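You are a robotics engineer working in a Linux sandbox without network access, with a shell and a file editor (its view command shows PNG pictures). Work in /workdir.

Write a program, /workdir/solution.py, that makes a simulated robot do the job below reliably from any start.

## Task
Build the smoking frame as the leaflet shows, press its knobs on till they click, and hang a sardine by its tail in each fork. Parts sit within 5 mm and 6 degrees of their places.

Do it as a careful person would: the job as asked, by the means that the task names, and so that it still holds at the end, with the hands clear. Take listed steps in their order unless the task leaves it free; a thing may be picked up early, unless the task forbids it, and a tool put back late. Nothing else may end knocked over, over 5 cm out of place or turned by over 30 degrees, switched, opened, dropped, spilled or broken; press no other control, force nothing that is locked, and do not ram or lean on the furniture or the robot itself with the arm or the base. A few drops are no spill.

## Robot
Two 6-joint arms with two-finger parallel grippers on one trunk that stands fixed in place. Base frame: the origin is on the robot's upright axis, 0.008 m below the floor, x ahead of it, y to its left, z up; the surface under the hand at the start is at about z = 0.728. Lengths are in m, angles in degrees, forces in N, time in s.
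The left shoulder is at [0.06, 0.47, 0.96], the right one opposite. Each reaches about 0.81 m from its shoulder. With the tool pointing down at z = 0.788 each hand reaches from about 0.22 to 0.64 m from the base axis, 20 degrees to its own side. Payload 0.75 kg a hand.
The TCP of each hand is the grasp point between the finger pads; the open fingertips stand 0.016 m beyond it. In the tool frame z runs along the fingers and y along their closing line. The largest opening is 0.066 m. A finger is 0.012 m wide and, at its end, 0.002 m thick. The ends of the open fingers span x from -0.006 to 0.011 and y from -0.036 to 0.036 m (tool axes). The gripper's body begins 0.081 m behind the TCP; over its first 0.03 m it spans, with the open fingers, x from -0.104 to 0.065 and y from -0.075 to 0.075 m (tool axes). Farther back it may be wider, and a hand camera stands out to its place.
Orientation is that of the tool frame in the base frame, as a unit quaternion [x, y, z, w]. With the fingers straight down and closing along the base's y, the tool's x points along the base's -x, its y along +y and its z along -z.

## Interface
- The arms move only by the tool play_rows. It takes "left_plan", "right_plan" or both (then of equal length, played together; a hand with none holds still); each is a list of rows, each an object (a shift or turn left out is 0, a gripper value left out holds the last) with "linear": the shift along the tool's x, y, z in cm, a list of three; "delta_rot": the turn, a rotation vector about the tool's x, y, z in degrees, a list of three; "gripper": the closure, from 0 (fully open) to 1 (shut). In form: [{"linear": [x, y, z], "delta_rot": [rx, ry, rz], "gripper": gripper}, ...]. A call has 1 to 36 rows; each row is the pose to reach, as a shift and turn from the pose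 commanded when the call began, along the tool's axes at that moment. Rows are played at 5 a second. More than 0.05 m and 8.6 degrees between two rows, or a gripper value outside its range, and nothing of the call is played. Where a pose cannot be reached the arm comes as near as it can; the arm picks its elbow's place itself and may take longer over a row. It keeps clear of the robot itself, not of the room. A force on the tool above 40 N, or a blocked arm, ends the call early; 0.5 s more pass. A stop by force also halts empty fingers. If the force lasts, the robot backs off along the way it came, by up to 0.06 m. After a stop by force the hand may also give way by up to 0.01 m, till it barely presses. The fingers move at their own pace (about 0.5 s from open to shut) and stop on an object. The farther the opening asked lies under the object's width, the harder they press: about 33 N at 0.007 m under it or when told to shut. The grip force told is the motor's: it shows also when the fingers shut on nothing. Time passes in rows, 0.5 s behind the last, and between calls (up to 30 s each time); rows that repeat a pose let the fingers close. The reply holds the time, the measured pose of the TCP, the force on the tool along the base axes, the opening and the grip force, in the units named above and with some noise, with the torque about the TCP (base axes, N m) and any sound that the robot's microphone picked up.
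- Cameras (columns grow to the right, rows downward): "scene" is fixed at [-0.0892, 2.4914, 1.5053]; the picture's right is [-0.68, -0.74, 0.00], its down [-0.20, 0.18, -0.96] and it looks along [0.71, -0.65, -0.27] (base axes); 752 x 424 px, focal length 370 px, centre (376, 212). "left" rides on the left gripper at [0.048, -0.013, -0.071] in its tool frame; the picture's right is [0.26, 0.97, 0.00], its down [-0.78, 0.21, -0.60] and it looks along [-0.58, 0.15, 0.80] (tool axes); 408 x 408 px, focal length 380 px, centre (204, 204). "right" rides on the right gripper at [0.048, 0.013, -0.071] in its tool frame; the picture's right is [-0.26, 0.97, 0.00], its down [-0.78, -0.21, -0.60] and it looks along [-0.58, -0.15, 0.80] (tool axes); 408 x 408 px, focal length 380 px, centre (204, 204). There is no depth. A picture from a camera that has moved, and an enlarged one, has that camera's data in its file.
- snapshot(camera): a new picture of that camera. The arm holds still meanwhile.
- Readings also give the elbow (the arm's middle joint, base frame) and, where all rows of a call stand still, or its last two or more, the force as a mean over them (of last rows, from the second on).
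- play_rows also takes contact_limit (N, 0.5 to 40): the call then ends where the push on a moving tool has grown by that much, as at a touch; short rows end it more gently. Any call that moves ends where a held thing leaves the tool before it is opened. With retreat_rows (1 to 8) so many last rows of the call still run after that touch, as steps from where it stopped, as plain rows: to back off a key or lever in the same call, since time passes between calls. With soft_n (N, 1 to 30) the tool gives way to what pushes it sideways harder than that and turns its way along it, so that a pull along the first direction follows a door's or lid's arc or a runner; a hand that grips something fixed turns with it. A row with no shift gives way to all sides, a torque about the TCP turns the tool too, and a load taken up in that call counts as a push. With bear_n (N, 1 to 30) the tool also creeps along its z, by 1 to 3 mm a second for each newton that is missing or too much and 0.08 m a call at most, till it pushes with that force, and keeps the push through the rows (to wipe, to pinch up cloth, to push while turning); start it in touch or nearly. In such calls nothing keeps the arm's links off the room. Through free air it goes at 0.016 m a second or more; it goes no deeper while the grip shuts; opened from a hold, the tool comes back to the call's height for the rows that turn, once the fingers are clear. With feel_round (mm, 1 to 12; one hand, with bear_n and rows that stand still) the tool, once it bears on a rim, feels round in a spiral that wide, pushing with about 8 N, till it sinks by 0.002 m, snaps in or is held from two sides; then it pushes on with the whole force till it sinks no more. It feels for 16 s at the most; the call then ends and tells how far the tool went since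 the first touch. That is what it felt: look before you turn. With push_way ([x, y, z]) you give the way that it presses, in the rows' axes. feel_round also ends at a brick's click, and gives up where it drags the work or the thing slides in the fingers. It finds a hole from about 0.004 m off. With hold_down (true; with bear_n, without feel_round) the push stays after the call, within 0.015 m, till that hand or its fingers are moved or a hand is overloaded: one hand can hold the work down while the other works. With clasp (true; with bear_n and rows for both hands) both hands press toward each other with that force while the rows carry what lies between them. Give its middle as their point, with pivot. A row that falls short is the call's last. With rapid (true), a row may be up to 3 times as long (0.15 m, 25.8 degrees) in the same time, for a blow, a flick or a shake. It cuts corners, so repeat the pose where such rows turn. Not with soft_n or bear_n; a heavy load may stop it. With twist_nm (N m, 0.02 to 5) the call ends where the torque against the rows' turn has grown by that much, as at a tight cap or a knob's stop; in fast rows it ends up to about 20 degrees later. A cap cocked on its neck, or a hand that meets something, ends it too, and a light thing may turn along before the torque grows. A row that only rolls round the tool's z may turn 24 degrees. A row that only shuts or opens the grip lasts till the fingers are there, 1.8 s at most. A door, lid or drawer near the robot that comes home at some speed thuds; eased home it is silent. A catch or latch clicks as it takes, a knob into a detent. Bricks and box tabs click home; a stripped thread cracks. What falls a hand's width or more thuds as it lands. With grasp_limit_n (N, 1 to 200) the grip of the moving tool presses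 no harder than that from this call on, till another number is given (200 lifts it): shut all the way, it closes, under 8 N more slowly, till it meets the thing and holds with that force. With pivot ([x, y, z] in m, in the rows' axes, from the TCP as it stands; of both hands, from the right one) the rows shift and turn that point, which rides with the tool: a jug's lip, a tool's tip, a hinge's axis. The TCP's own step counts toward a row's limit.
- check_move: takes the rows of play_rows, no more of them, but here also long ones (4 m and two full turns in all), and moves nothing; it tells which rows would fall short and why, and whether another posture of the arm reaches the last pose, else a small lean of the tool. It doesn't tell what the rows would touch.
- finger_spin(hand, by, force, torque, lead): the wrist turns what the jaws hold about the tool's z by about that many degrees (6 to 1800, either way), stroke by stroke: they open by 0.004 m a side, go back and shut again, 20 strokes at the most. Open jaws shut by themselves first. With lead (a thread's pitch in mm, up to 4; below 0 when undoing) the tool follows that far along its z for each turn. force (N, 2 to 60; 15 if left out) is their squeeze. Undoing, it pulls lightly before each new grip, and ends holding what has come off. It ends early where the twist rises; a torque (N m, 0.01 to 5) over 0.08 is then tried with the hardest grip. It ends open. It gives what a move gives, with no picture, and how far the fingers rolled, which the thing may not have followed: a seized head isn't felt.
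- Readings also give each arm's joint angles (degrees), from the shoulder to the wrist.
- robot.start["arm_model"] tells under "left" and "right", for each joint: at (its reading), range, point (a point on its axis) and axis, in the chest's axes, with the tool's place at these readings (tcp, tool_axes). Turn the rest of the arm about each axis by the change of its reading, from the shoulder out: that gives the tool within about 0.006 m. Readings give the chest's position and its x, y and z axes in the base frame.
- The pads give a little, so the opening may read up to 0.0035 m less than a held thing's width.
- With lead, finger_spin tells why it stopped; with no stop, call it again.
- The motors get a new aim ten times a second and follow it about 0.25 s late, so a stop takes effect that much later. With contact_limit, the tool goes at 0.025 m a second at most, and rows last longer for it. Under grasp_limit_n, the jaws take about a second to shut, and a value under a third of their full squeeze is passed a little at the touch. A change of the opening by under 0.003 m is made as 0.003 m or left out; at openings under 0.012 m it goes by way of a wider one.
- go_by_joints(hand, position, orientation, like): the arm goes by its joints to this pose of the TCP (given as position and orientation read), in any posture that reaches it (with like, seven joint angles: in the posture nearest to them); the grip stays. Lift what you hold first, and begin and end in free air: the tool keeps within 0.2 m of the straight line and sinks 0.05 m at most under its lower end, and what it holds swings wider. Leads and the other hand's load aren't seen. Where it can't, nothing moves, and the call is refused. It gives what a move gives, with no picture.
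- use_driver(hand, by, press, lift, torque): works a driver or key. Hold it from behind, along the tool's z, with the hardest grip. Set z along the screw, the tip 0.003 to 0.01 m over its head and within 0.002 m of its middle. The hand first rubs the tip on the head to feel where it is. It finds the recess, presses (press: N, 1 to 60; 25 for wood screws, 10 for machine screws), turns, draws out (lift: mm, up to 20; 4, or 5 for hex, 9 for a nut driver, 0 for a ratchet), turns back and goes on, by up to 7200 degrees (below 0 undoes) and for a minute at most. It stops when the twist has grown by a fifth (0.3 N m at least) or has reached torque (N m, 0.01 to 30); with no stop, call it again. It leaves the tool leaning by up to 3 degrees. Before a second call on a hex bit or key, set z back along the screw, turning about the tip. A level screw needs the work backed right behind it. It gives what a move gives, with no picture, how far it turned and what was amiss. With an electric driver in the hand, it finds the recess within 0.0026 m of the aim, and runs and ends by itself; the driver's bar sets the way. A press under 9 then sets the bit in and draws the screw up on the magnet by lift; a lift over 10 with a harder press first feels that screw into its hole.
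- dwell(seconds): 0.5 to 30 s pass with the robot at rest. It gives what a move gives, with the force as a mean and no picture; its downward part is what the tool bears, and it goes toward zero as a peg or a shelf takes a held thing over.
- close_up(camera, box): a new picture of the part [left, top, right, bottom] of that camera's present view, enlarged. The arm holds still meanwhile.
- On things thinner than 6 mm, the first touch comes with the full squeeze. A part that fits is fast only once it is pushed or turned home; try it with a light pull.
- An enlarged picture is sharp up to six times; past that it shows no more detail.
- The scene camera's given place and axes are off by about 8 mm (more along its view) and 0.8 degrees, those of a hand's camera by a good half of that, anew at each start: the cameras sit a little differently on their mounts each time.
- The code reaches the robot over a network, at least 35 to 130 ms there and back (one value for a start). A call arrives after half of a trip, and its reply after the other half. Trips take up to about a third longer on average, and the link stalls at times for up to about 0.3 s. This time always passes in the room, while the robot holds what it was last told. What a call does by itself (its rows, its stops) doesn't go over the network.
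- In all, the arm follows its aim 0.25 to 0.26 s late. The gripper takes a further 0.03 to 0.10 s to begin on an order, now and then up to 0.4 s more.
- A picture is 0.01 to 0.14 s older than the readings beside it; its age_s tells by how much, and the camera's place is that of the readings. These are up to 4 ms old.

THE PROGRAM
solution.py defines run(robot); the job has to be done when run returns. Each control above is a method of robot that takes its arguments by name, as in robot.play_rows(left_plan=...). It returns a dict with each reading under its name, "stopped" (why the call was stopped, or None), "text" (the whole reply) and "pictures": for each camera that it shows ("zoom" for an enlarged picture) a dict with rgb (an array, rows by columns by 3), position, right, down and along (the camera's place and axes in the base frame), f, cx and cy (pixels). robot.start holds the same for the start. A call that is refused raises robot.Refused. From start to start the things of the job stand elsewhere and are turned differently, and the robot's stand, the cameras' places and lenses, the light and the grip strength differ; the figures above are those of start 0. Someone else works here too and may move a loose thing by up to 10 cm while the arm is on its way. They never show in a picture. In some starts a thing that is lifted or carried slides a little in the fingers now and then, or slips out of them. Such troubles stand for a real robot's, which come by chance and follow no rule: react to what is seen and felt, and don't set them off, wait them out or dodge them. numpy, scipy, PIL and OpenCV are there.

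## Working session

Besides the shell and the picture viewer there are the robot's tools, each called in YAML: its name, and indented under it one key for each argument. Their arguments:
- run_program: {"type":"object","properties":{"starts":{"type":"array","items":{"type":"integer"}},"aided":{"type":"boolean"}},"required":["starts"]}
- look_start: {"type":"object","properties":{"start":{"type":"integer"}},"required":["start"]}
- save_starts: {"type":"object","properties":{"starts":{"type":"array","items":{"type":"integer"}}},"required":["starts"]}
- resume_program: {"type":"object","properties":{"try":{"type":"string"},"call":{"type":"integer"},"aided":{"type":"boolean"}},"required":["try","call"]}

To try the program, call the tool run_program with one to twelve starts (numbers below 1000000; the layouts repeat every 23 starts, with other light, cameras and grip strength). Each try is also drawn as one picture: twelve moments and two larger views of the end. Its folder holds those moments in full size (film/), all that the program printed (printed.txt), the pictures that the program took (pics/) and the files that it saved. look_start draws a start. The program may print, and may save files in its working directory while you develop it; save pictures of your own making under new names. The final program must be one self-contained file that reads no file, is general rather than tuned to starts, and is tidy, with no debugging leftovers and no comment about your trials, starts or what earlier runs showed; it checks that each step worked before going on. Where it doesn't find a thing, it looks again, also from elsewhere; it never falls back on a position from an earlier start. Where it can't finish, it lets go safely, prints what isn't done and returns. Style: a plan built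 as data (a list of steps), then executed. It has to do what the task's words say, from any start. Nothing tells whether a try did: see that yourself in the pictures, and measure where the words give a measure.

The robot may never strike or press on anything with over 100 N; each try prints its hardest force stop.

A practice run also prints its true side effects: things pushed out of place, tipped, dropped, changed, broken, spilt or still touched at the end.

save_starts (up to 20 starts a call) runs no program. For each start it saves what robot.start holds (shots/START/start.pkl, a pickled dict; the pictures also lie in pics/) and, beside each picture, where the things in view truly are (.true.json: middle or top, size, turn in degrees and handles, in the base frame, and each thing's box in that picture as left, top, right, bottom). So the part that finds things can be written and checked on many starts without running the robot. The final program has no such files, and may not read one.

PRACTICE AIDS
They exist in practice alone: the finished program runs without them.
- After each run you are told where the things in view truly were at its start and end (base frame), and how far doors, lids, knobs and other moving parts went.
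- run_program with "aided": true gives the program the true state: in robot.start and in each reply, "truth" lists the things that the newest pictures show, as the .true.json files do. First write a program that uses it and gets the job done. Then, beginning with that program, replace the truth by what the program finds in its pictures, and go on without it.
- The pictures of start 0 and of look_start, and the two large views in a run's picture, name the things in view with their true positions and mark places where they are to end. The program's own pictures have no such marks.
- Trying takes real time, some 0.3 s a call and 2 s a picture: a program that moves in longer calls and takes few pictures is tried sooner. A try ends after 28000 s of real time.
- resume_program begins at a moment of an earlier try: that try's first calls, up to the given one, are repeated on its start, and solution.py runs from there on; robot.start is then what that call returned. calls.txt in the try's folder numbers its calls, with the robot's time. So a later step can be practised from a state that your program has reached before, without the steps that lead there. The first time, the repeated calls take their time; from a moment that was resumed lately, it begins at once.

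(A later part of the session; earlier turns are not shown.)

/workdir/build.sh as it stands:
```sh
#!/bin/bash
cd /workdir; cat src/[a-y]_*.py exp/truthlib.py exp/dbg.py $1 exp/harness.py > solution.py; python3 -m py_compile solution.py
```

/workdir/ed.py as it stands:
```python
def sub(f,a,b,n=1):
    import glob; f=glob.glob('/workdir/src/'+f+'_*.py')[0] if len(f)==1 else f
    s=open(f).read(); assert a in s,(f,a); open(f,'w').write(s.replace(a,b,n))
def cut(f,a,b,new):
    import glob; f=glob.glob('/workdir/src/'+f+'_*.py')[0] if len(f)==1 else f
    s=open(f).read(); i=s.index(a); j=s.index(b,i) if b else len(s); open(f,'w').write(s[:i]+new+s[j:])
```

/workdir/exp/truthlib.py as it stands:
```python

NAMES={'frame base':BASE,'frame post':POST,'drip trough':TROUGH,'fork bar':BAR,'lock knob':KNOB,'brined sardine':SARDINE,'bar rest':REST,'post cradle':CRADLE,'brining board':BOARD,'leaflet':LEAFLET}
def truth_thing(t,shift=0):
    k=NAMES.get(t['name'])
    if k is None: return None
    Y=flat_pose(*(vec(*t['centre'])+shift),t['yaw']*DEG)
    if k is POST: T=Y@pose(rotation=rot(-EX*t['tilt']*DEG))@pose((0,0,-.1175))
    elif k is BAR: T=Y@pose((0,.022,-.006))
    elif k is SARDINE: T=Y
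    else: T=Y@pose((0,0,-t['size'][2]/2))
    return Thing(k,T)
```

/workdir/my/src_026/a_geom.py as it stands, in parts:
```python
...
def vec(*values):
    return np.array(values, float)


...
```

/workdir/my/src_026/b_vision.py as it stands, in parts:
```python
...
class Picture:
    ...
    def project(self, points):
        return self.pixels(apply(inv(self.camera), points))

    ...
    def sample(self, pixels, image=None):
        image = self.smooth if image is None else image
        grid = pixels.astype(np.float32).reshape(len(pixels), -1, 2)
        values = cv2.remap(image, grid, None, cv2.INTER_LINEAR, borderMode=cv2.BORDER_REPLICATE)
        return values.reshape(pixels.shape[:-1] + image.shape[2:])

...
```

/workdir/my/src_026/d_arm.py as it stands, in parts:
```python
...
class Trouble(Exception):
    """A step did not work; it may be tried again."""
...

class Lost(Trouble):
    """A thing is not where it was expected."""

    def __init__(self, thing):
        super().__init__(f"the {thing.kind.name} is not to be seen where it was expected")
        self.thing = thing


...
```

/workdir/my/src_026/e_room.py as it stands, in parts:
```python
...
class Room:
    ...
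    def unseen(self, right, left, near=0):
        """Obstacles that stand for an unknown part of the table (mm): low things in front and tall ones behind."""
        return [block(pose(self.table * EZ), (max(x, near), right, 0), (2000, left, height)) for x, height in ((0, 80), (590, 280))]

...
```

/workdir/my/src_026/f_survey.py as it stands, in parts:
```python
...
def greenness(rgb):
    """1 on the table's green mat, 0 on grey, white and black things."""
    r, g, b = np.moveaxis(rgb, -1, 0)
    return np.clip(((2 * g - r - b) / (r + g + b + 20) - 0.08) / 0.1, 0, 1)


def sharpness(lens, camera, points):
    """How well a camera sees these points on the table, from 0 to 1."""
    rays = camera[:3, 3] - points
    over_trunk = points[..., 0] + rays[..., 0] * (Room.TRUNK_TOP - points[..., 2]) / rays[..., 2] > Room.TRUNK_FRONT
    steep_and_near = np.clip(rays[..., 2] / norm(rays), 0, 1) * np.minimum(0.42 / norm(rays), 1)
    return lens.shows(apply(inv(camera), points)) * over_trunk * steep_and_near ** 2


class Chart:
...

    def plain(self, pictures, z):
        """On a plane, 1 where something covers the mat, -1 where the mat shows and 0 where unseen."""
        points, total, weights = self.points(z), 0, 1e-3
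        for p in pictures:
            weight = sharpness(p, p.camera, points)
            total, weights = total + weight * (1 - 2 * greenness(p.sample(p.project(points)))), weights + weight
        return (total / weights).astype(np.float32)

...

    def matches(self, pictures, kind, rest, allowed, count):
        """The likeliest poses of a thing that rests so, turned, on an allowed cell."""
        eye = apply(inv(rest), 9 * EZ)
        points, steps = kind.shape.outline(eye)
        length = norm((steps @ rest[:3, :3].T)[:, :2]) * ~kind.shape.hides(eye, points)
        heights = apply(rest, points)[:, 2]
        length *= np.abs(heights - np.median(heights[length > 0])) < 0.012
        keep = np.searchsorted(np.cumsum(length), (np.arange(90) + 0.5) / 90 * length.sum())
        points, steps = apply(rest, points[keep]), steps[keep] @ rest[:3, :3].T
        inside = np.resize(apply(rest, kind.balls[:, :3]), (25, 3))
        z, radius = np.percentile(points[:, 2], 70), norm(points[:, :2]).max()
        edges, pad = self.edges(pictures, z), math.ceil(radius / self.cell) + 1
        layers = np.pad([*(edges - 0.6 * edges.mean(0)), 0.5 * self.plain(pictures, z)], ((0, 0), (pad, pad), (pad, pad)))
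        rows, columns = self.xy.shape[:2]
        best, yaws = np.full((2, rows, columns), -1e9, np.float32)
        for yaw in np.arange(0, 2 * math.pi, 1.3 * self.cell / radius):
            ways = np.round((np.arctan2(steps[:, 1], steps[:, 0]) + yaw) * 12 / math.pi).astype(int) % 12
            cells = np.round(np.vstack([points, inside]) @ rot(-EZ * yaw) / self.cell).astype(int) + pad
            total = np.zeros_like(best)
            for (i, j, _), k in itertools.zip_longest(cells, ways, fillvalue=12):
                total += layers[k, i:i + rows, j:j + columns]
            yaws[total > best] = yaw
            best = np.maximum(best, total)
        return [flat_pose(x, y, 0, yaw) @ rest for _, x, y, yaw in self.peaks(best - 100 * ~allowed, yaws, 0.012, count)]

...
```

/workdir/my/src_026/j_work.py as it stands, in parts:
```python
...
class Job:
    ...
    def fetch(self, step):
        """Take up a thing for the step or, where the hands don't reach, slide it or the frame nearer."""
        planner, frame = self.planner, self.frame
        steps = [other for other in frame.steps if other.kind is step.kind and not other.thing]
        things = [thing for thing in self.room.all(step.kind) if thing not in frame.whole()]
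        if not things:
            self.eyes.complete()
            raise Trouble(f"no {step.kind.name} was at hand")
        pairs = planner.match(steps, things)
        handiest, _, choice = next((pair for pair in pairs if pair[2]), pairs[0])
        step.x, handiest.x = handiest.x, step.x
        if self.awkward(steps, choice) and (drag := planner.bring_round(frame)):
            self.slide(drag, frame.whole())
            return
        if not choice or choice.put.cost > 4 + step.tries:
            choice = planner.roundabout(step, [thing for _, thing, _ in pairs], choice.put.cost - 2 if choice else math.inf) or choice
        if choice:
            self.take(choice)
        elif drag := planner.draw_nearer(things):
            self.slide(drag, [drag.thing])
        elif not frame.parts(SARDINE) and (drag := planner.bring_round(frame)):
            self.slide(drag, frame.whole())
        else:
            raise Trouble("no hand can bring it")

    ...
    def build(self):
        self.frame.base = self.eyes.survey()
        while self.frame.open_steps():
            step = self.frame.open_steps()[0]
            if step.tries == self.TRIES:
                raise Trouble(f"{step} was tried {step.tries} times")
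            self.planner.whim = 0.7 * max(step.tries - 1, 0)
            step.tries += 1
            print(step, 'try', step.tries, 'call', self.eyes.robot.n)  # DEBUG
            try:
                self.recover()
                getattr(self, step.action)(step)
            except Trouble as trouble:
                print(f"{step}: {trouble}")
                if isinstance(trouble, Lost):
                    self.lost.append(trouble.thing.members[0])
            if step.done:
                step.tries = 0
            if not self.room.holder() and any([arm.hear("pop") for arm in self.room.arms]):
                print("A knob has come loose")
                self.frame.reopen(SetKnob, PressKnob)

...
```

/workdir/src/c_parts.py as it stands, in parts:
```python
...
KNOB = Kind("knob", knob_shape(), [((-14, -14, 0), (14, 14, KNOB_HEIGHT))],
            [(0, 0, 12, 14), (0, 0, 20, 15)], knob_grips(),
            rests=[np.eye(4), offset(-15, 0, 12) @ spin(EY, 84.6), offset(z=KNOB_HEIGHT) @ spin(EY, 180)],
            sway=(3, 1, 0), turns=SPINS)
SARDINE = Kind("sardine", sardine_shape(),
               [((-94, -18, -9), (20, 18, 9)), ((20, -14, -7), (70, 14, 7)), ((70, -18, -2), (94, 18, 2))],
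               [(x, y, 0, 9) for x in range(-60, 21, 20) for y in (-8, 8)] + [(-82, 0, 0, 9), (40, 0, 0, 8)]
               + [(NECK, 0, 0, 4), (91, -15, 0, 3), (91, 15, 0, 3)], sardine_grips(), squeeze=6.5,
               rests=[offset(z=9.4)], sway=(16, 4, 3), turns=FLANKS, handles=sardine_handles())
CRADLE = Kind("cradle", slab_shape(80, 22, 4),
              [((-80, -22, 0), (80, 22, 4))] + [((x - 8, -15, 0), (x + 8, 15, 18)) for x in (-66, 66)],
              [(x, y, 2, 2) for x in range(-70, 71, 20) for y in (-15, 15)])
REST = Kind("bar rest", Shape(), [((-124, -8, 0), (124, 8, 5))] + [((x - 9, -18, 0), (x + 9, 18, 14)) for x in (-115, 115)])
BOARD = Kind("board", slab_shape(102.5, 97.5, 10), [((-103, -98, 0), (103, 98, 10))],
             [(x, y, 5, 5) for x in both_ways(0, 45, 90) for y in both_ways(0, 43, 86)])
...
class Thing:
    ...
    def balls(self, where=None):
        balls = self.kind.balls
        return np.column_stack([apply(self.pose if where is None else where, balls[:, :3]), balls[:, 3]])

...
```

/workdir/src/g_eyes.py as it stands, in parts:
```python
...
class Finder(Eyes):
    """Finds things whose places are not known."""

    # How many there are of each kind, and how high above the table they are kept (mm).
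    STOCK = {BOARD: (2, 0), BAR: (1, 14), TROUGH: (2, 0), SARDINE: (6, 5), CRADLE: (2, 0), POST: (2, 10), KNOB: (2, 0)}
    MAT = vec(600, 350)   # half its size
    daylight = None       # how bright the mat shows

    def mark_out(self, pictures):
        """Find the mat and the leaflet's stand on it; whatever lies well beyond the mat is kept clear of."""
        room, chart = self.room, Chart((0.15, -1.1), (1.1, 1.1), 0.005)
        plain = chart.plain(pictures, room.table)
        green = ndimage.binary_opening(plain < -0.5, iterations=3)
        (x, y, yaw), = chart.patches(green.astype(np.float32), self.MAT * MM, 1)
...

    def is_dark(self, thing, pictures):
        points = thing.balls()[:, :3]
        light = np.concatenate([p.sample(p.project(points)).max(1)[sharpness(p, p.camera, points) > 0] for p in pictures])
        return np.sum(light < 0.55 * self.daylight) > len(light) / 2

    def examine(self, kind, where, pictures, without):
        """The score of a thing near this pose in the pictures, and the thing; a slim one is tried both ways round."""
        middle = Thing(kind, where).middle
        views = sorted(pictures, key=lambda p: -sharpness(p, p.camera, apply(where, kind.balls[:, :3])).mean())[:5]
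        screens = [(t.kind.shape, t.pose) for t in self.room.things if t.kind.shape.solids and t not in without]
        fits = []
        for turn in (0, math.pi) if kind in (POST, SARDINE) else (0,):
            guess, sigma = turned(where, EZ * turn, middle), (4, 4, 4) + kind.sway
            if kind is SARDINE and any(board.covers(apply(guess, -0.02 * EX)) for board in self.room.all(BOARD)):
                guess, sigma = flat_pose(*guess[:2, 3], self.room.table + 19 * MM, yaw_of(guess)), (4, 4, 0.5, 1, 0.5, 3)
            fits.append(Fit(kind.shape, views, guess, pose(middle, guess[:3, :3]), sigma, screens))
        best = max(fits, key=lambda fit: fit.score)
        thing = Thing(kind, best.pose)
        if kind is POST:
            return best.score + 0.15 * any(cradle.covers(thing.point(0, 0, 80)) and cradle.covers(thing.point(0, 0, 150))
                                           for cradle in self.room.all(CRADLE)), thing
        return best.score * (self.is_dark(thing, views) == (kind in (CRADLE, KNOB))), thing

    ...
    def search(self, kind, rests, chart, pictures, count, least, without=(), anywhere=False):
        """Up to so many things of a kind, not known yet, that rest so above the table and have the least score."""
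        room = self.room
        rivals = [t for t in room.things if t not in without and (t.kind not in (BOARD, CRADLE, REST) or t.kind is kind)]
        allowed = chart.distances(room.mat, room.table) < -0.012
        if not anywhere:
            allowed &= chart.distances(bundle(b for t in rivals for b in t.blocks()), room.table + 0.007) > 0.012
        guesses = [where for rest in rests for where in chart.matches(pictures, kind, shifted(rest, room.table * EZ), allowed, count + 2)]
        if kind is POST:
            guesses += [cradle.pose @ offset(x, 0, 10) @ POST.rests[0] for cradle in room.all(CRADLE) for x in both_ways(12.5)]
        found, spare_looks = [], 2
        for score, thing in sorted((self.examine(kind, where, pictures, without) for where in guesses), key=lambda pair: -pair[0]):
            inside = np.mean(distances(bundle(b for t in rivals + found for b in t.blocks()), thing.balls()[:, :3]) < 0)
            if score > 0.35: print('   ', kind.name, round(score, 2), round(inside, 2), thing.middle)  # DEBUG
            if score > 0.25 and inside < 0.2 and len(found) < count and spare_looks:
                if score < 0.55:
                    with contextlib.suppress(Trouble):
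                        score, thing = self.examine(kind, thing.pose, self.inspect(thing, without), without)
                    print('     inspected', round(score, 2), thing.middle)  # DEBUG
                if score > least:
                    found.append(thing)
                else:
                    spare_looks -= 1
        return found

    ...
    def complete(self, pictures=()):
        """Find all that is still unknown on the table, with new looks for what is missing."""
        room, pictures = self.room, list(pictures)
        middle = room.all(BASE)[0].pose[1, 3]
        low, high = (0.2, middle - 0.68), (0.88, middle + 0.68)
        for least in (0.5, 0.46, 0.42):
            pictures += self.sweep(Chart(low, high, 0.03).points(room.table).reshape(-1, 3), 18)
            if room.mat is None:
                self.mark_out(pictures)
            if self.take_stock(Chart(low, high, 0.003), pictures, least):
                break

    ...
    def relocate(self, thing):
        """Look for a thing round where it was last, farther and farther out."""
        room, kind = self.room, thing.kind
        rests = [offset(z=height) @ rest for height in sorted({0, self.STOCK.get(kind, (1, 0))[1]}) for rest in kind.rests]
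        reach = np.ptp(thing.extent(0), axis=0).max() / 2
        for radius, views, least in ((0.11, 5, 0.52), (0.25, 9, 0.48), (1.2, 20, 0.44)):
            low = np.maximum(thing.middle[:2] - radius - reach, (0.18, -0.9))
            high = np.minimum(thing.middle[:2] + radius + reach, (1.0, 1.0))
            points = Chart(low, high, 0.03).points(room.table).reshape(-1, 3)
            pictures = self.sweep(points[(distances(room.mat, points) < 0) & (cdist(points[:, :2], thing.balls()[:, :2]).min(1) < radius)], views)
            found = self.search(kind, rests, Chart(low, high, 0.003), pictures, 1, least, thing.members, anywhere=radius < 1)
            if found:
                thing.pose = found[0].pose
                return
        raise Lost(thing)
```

View /workdir/my/a.png

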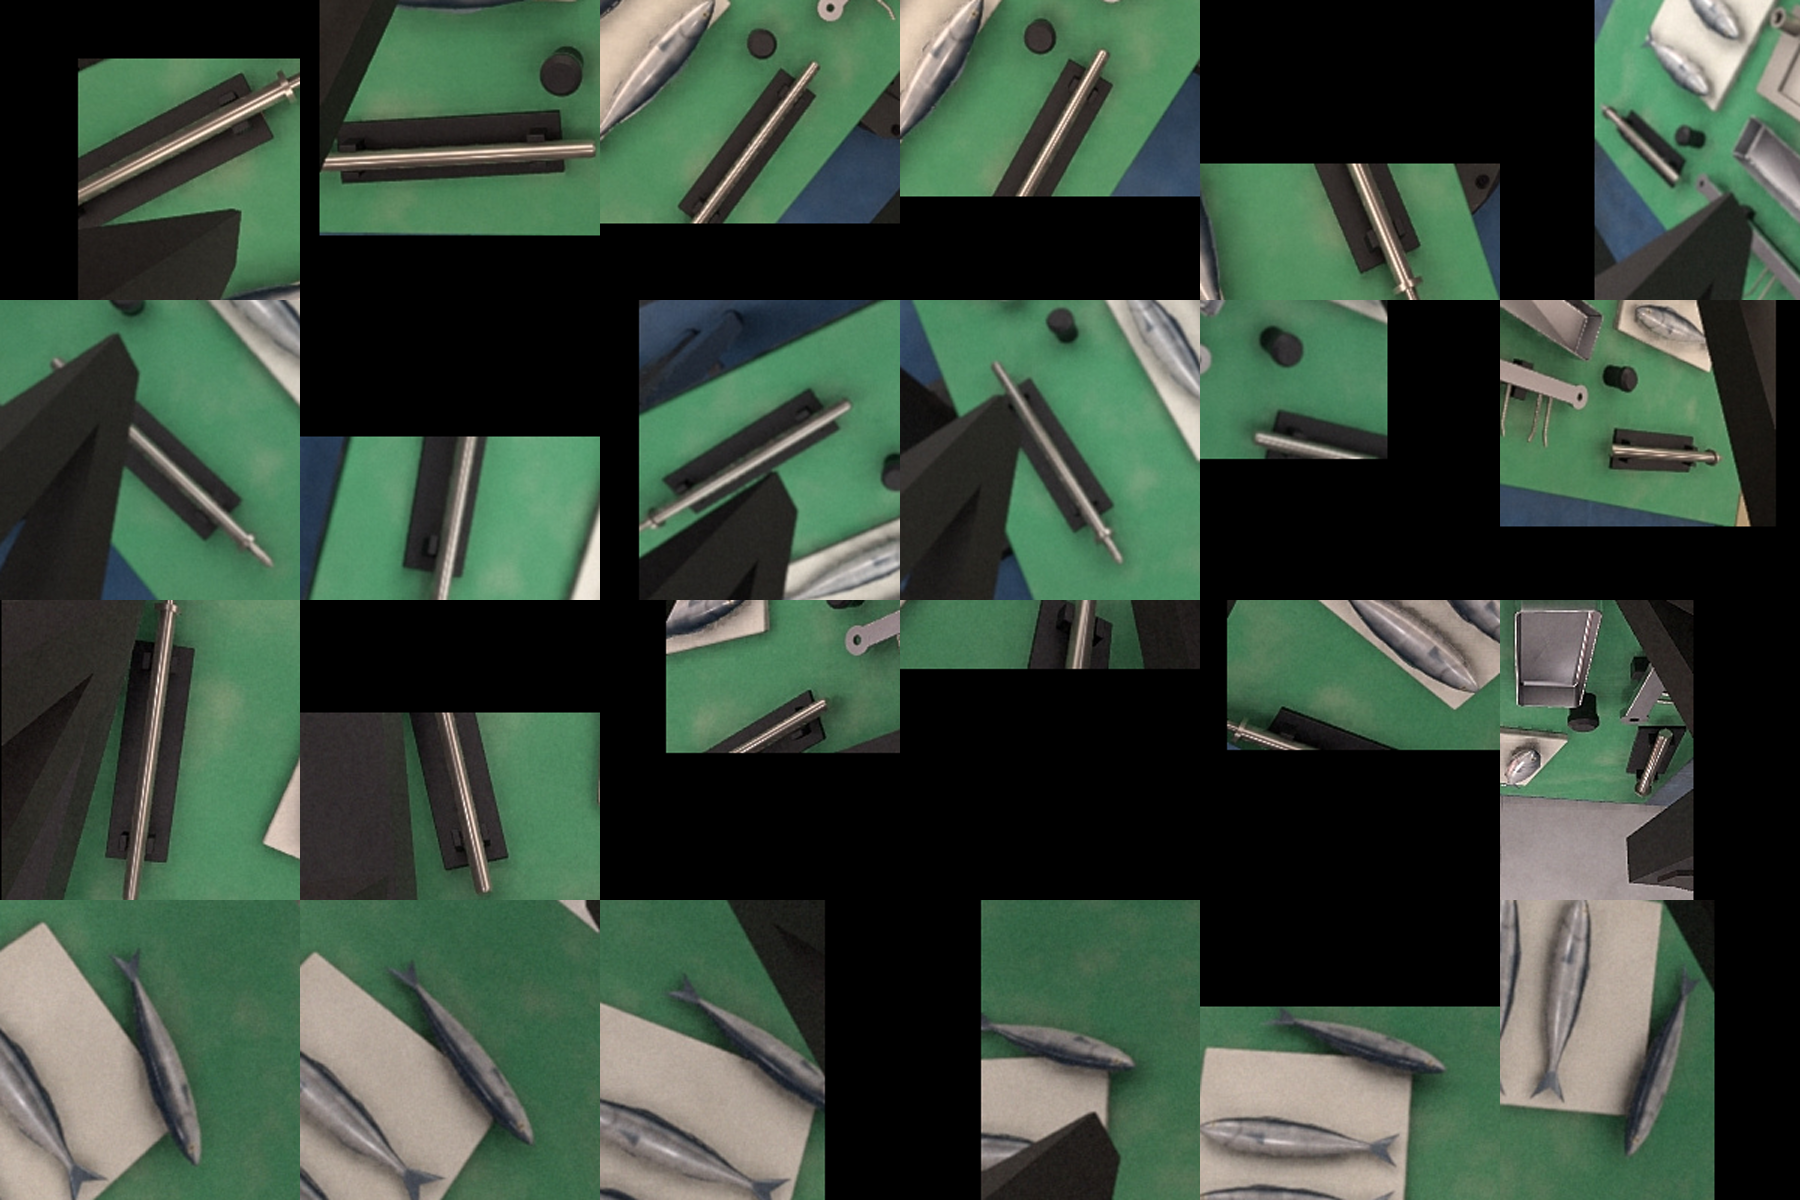

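```bash
cd /workdir && cat > /tmp/e.py <<'EOF'
from ed import *
sub('g','SARDINE: (6, 5), CRADLE: (2, 0),','CRADLE: (2, 0), SARDINE: (6, 5),')
sub('g','(t.kind not in (BOARD, CRADLE, REST) or t.kind is kind)','(t.kind not in (BOARD, REST) or t.kind is kind)')
sub('g','low, high = (0.2, middle - 0.68)','low, high = (0.16, middle - 0.68)')
sub('g','(0.18, -0.9))','(0.15, -0.9))')
EOF
PYTHONPATH=. python3 /tmp/e.py && time python3 exp/stock.py -v 025_start15 026_start11; cat exp/t46.py exp/t47.py exp/t31.py
```

```text
025_start15 mat [0.697 1.198] leaf [0.201 0.335] 53s 354MB ins 3 MISS post[ 0.32 -0.41] FALSE 
 board 0.97 0.0 [ 0.53 -0.356 0.719]; board 0.72 0.0 [0.492 0.336 0.72 ]; board 0.53 0.68 [0.585 0.336 0.719]; board 0.47 0.52 [0.596 0.335 0.72 ]; fork bar 0.82 0.0 [ 0.32 -0.021 0.737]; fork bar 0.66 0.85 [0.317 0.037 0.737]; fork bar 0.54 0.85 [ 0.323 -0.078 0.738]; trough 0.83 0.0 [0.41 0.071 0.729]; trough 0.82 0.0 [ 0.409 -0.131 0.729]; trough 0.48 0.0 [ 0.502 -0.337 0.723]; trough 0.4 0.0 [ 0.502 -0.381 0.724]; cradle 0.6 0.0 [0.286 0.32 0.72 ]; cradle 0.55 0.0 [ 0.318 -0.387 0.719]; inspected 0.55 [ 0.318 -0.387 0.719]; sardine 0.76 0.0 [ 0.465 -0.361 0.736]; sardine 0.74 0.0 [0.603 0.35 0.729]; sardine 0.73 0.0 [0.489 0.337 0.736]; sardine 0.67 0.0 [0.404 0.338 0.736]; sardine 0.65 0.0 [ 0.744 -0.316 0.726]; sardine 0.58 0.0 [ 0.526 -0.358 0.736]; sardine 0.4 0.73 [ 0.757 -0.339 0.73 ]; sardine 0.38 0.47 [ 0.502 -0.361 0.736]; post 0.61 0.05 [0.289 0.338 0.736]; post 0.49 0.0 [ 0.321 -0.404 0.736]; inspected 0.49 [ 0.321 -0.404 0.736]; post 0.44 0.9 [0.292 0.304 0.736]; inspected 0.31 [ 0.316 -0.374 0.737]; knob 0.73 0.0 [0.349 0.239 0.732]; knob 0.63 0.0 [ 0.379 -0.275 0.733];
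026_start11 mat [0.697 1.197] leaf [0.185 0.335] 49s 340MB ins 0 MISS cradle[0.2  0.35] post[0.2  0.37] FALSE 
 board 0.94 0.0 [ 0.522 -0.357 0.719]; board 0.94 0.0 [0.408 0.39 0.719]; fork bar 0.88 0.0 [0.244 0.011 0.737]; fork bar 0.73 0.85 [ 0.245 -0.047 0.737]; fork bar 0.63 0.85 [0.242 0.069 0.738]; trough 0.87 0.0 [ 0.623 -0.043 0.728]; trough 0.84 0.0 [0.336 0.095 0.727]; trough 0.4 0.0 [0.435 0.409 0.719]; cradle 0.63 0.0 [ 0.258 -0.335 0.719]; sardine 0.85 0.0 [ 0.644 -0.297 0.729]; sardine 0.81 0.0 [ 0.461 -0.381 0.735]; sardine 0.76 0.0 [ 0.522 -0.358 0.735]; sardine 0.68 0.0 [0.343 0.403 0.735]; sardine 0.68 1.0 [0.343 0.403 0.735]; sardine 0.66 0.0 [0.408 0.393 0.735]; sardine 0.61 0.0 [0.473 0.434 0.735]; post 0.69 0.1 [ 0.252 -0.351 0.733]; post 0.4 0.48 [ 0.255 -0.341 0.727]; knob 0.72 0.0 [ 0.356 -0.077 0.731]; knob 0.66 0.0 [0.297 0.205 0.732];
exec(open('/workdir/exp/t31.py').read().split("def one")[0])
L,F,P=world(1);R=L.room
def cost(a):
    x,y,yaw=a;F=Frame();F.base=Thing(BASE,flat_pose(x,y,R.table,yaw*DEG));R.things=[F.base];cs=[]
    for st in F.steps:
        if st.kind is SARDINE:
            fs=[P.putting(a,st) for a in R.arms];gs=[g for g in SARDINE.grips[:66] if g.cost<.3]
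            cs.append(min([o.cost for f in fs for o in map(f,gs) if o]+[99]))
        t=Thing(st.kind,np.eye(4));t.pose=st.seat(t);st.thing=t;R.things.append(t)
    return max(cs)
if __name__=='__main__':
  import multiprocessing as mp
  with mp.Pool(2) as p:
    for c in map(int,sys.argv[1:]):
      for x in(.38,.42,.46,.5,.54,.58):
        print(x,' | '.join(' '.join(f'{v:2.0f}' for v in p.map(cost,[(x,y,c+d) for d in(-30,-20,-10,0,10,20,30)])) for y in(0,.1,.2,.3)),flush=True)
exec(open('/workdir/exp/t31.py').read().split("def one")[0])
L,F,P=world(1);R=L.room
x,y,yaw=map(float,sys.argv[1:4]);F=Frame();F.base=Thing(BASE,flat_pose(x,y,R.table,yaw*DEG));R.things=[F.base]
for st in F.steps:
    if st.kind is SARDINE and st.x in map(int,sys.argv[4:]):
        g=R.gauge();a=min(R.arms,key=lambda a:norm(a.kin.shoulder-st.place()[:3,3]));print(st,a.side)
        rows=[]
        for wi,w in enumerate(st.ways):
            if not w.entry: continue
            for gi,G in enumerate(SARDINE.grips[:22]):
                T=[st.place()@p@G.tool for p in w.path];T.append(T[-1]@BACK_OFF)
                if T[0][0,2]<0: continue
                sw=[(g(b)/b[:,3]).min() for b in[R.hand_balls(t,G.opening) for t in T]]
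                s=[min([P.strain(a,q) for q in a.kin.solutions(t)]+[99]) for t in T]
                rows.append((sum(np.minimum(s,10))+20*sum(np.maximum(.5-np.array(sw),0)),f'w{wi%9} slope{math.degrees(math.asin(T[-1][2,2])):3.0f} cam{"up" if T[-1][2,0]>0 else "dn"} '+' '.join(f'{min(v,9):4.1f}' for v in sw)+' | '+' '.join(f'{v:2.0f}' for v in s)))
        for r in sorted(rows)[:7]: print(r[1])
    t=Thing(st.kind,np.eye(4));t.pose=st.seat(t);st.thing=t;R.things.append(t)
import os; os.environ['OMP_NUM_THREADS']='1';os.environ['OPENBLAS_NUM_THREADS']='1'
import sys; sys.path.insert(0,'/workdir')
from off import *
exec(open('exp/truthlib.py').read())
LAY,BS=pickle.load(open('my/lay.pkl','rb'));KN={k.name:k for k in NAMES.values()}
log,pics=load('016')
def world(s):
    L=Lookout(Fake(log,pics));B=BS[s];R=L.room;R.table=B[2,3];R.unknown=[]
    R.things=[Thing(KN[n],B@T) for n,T in LAY[s%23] if n!='leaflet']
    b=[t.middle for t in R.all(BOARD)];bar=R.all(BAR)[0];M=flat_pose(*bar.pose[:2,3],R.table,yaw_of(bar.pose)+math.pi/2)
    R.mat=bundle([block(M,(-100,-600,-999),(600,600,999))])
    F=Frame();F.base=R.all(BASE)[0]
    return L,F,Planner(R)
class Dry(Job):
    def __init__(J,L,F,P): J.eyes,J.frame,J.planner,J.room=L,F,P,L.room;J.out='';J.c=None;J.trace=[]
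    def slide(J,c,parts):
        T=c.thing.pose@c.grip.tool;ch=T@c.pick.way[-1]@inv(T)
        for p in parts: p.pose=ch@p.pose
        J.out+='D' if parts[0].kind is BASE else 'd';J.trace.append([Thing(t.kind,t.pose) for t in J.room.things])
    def take(J,c): J.c=c
def one(s,keep=None):
    L,F,P=world(s);R=L.room;out=[];t0=time.time();J=Dry(L,F,P)
    for st in [s for s in F.steps if s.kind]:
        st.tries=1
        J.out='';J.c=None;things=[t for t in R.all(st.kind) if t not in F.whole()]
        try:
            for k in range(9):
                if not J.c: J.fetch(st)
            if not J.c: raise Trouble()
            c=J.c;th=c.thing;p=c.put
            out.append(J.out+(f'{c.arm.side[0]}{c.cost:.0f}' if p else 'rel'))
        except Trouble:
            if not things: out.append('---');continue
            th=things[0];pk=any(P.picks(a,t) for a in R.arms for t in things);pt=any(f(g) for f in[P.putting(a,st) for a in R.arms] for g in st.kind.grips)
            out.append(J.out+('REL' if pk and pt else 'PUT' if pk else 'PIK' if pt else 'NON'))
        st.thing=th;th.pose=st.seat(th)
    if keep is not None: keep+=J.trace
    B=F.base.pose
    return f'{s:3d} L{s%23:<2d} {BS[s][0,3]:.2f} {BS[s][1,3]:+.2f} {yaw_of(BS[s])/DEG:4.0f} '+' '.join(out)+(f' -> {B[0,3]:.2f} {B[1,3]:.2f} {yaw_of(B)/DEG:.0f}' if 'D' in ''.join(out) else '')+f' {time.time()-t0:.0f}s'
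UNIQ=list({(s%23,round(BS[s][0,3]/.02),round(BS[s][1,3]/.02)):s for s in sorted(BS,reverse=True) if BS[s] is not None}.values())
if __name__=='__main__':
    import multiprocessing as mp
    ss=[int(a) for a in sys.argv[1:]] or sorted(UNIQ,key=lambda s:(s%23,s))
    with mp.Pool(2) as p:
        for r in p.imap(one,ss): print(r,flush=True)
real	0m53.929s
user	1m40.344s
sys	0m2.194s
```

```bash
cd /workdir && cat > /tmp/e.py <<'EOF'
from ed import *
sub('f','''    def plain(self, pictures, z):
        """On a plane, 1 where something covers the mat, -1 where the mat shows and 0 where unseen."""''','''    def plain(self, pictures, z, ground=greenness):
        """On a plane, -1 where the colour is that of the ground, 1 where it is not and 0 where unseen."""''')
sub('f','(1 - 2 * greenness(p.sample','(1 - 2 * ground(p.sample')
sub('f','def matches(self, pictures, kind, rest, allowed, count):','def matches(self, pictures, ground, kind, rest, allowed, count):')
sub('f','0.5 * self.plain(pictures, z)]','0.5 * self.plain(pictures, z, ground)]')
cut('g','    def is_dark(','    def examine(','''    def lightness(self, rgb):
        """0 on black things and 1 on all others."""
        return np.clip((rgb.max(-1) / self.daylight - 0.45) / 0.2, 0, 1)

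    def is_black(self, thing, pictures):
        points = thing.balls()[:, :3]
        return sum((0.5 - self.lightness(p.sample(p.project(points)))) @ sharpness(p, p.camera, points) for p in pictures) > 0

''')
sub('g','(self.is_dark(thing, views) == (kind in (CRADLE, KNOB)))','(self.is_black(thing, views) == (kind in self.BLACK))')
sub('g','''    MAT = vec(600''','''    BLACK = CRADLE, KNOB
    MAT = vec(600''')
sub('g','''        guesses = [where for rest in rests for where in chart.matches(pictures, kind,''','''        ground = self.lightness if kind in self.BLACK else greenness
        guesses = [where for rest in rests for where in chart.matches(pictures, ground, kind,''')
EOF
PYTHONPATH=. python3 /tmp/e.py && time python3 exp/stock.py -v 025_start15 026_start11
```

```text
025_start15 mat [0.697 1.198] leaf [0.201 0.335] 54s 354MB ins 3 MISS post[ 0.32 -0.41] FALSE 
 board 0.97 0.0 [ 0.53 -0.356 0.719]; board 0.72 0.0 [0.492 0.336 0.72 ]; board 0.53 0.68 [0.585 0.336 0.719]; board 0.47 0.52 [0.596 0.335 0.72 ]; fork bar 0.82 0.0 [ 0.32 -0.021 0.737]; fork bar 0.66 0.85 [0.317 0.037 0.737]; fork bar 0.54 0.85 [ 0.323 -0.078 0.738]; trough 0.83 0.0 [0.41 0.071 0.729]; trough 0.82 0.0 [ 0.409 -0.131 0.729]; trough 0.48 0.0 [ 0.502 -0.337 0.723]; trough 0.4 0.0 [ 0.502 -0.381 0.724]; cradle 0.6 0.0 [0.286 0.32 0.72 ]; cradle 0.55 0.0 [ 0.318 -0.387 0.719]; inspected 0.55 [ 0.318 -0.387 0.719]; sardine 0.76 0.0 [ 0.465 -0.361 0.736]; sardine 0.74 0.0 [0.603 0.35 0.729]; sardine 0.73 0.0 [0.489 0.337 0.736]; sardine 0.67 0.0 [0.404 0.338 0.736]; sardine 0.65 0.0 [ 0.744 -0.316 0.726]; sardine 0.58 0.0 [ 0.526 -0.358 0.736]; sardine 0.4 0.73 [ 0.757 -0.339 0.73 ]; sardine 0.38 0.47 [ 0.502 -0.361 0.736]; post 0.61 0.05 [0.289 0.338 0.736]; post 0.49 0.0 [ 0.321 -0.404 0.736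]; inspected 0.49 [ 0.321 -0.404 0.736]; post 0.44 0.9 [0.292 0.304 0.736]; inspected 0.31 [ 0.316 -0.374 0.737]; knob 0.73 0.0 [0.349 0.239 0.732]; knob 0.63 0.0 [ 0.379 -0.275 0.733];
026_start11 mat [0.697 1.197] leaf [0.185 0.335] 52s 332MB ins 0 MISS  FALSE 
 board 0.94 0.0 [ 0.522 -0.357 0.719]; board 0.94 0.0 [0.408 0.39 0.719]; fork bar 0.88 0.0 [0.244 0.011 0.737]; fork bar 0.73 0.85 [ 0.245 -0.047 0.737]; fork bar 0.63 0.85 [0.242 0.069 0.738]; trough 0.87 0.0 [ 0.623 -0.043 0.728]; trough 0.84 0.0 [0.336 0.095 0.727]; trough 0.4 0.0 [0.435 0.409 0.719]; cradle 0.63 0.0 [ 0.258 -0.335 0.719]; cradle 0.59 0.0 [0.2 0.348 0.718]; sardine 0.85 0.0 [ 0.644 -0.297 0.729]; sardine 0.81 0.0 [ 0.461 -0.381 0.735]; sardine 0.76 0.0 [ 0.522 -0.358 0.735]; sardine 0.68 0.0 [0.343 0.403 0.735]; sardine 0.68 1.0 [0.343 0.403 0.735]; sardine 0.66 0.0 [0.408 0.393 0.735]; sardine 0.61 0.0 [0.473 0.434 0.735]; post 0.69 0.1 [ 0.252 -0.351 0.733]; post 0.58 0.0 [0.198 0.365 0.738]; post 0.4 0.48 [ 0.255 -0.341 0.727]; post 0.39 0.0 [ 0.443 -0.406 0.727]; post 0.37 0.9 [0.202 0.332 0.736]; knob 0.72 0.0 [ 0.356 -0.077 0.731]; knob 0.66 0.0 [0.297 0.205 0.732];
real	0m55.530s
user	1m44.297s
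sys	0m2.503s
```

```bash
cd /workdir && cat > /tmp/e.py <<'EOF'
from ed import *
sub('d','''class Lost(Trouble):''','''class Missing(Trouble):
    """The whole table was searched in vain."""


class Lost(Trouble):''')
sub('g','''                thing.pose = found[0].pose
                return
        raise Lost(thing)''','''                thing.pose = found[0].pose
                return
        raise Missing(f"the {kind.name} is nowhere to be seen")''')
sub('j','''            raise Trouble(f"no {step.kind.name} was at hand")''','''            raise Missing(f"no {step.kind.name} was at hand")''')
sub('j','''            if step.tries == self.TRIES:
                raise Trouble(f"{step} was tried {step.tries} times")''','''            if step.tries >= self.TRIES:
                raise Trouble(f"{step} keeps failing")''')
sub('j','''                print(f"{step}: {trouble}")
''','''                print(f"{step}: {trouble}")
                step.tries += self.TRIES // 3 * isinstance(trouble, Missing)
''')
EOF
PYTHONPATH=. python3 /tmp/e.py && sed -i 's/    for st in F.steps:/    for st in [s for s in F.steps if s.kind]:/' exp/t46.py && sed -i 's/^for st in F.steps:/for st in [s for s in F.steps if s.kind]:/' exp/t47.py && ./build.sh exp/none.py
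```

```text
(no output)
```

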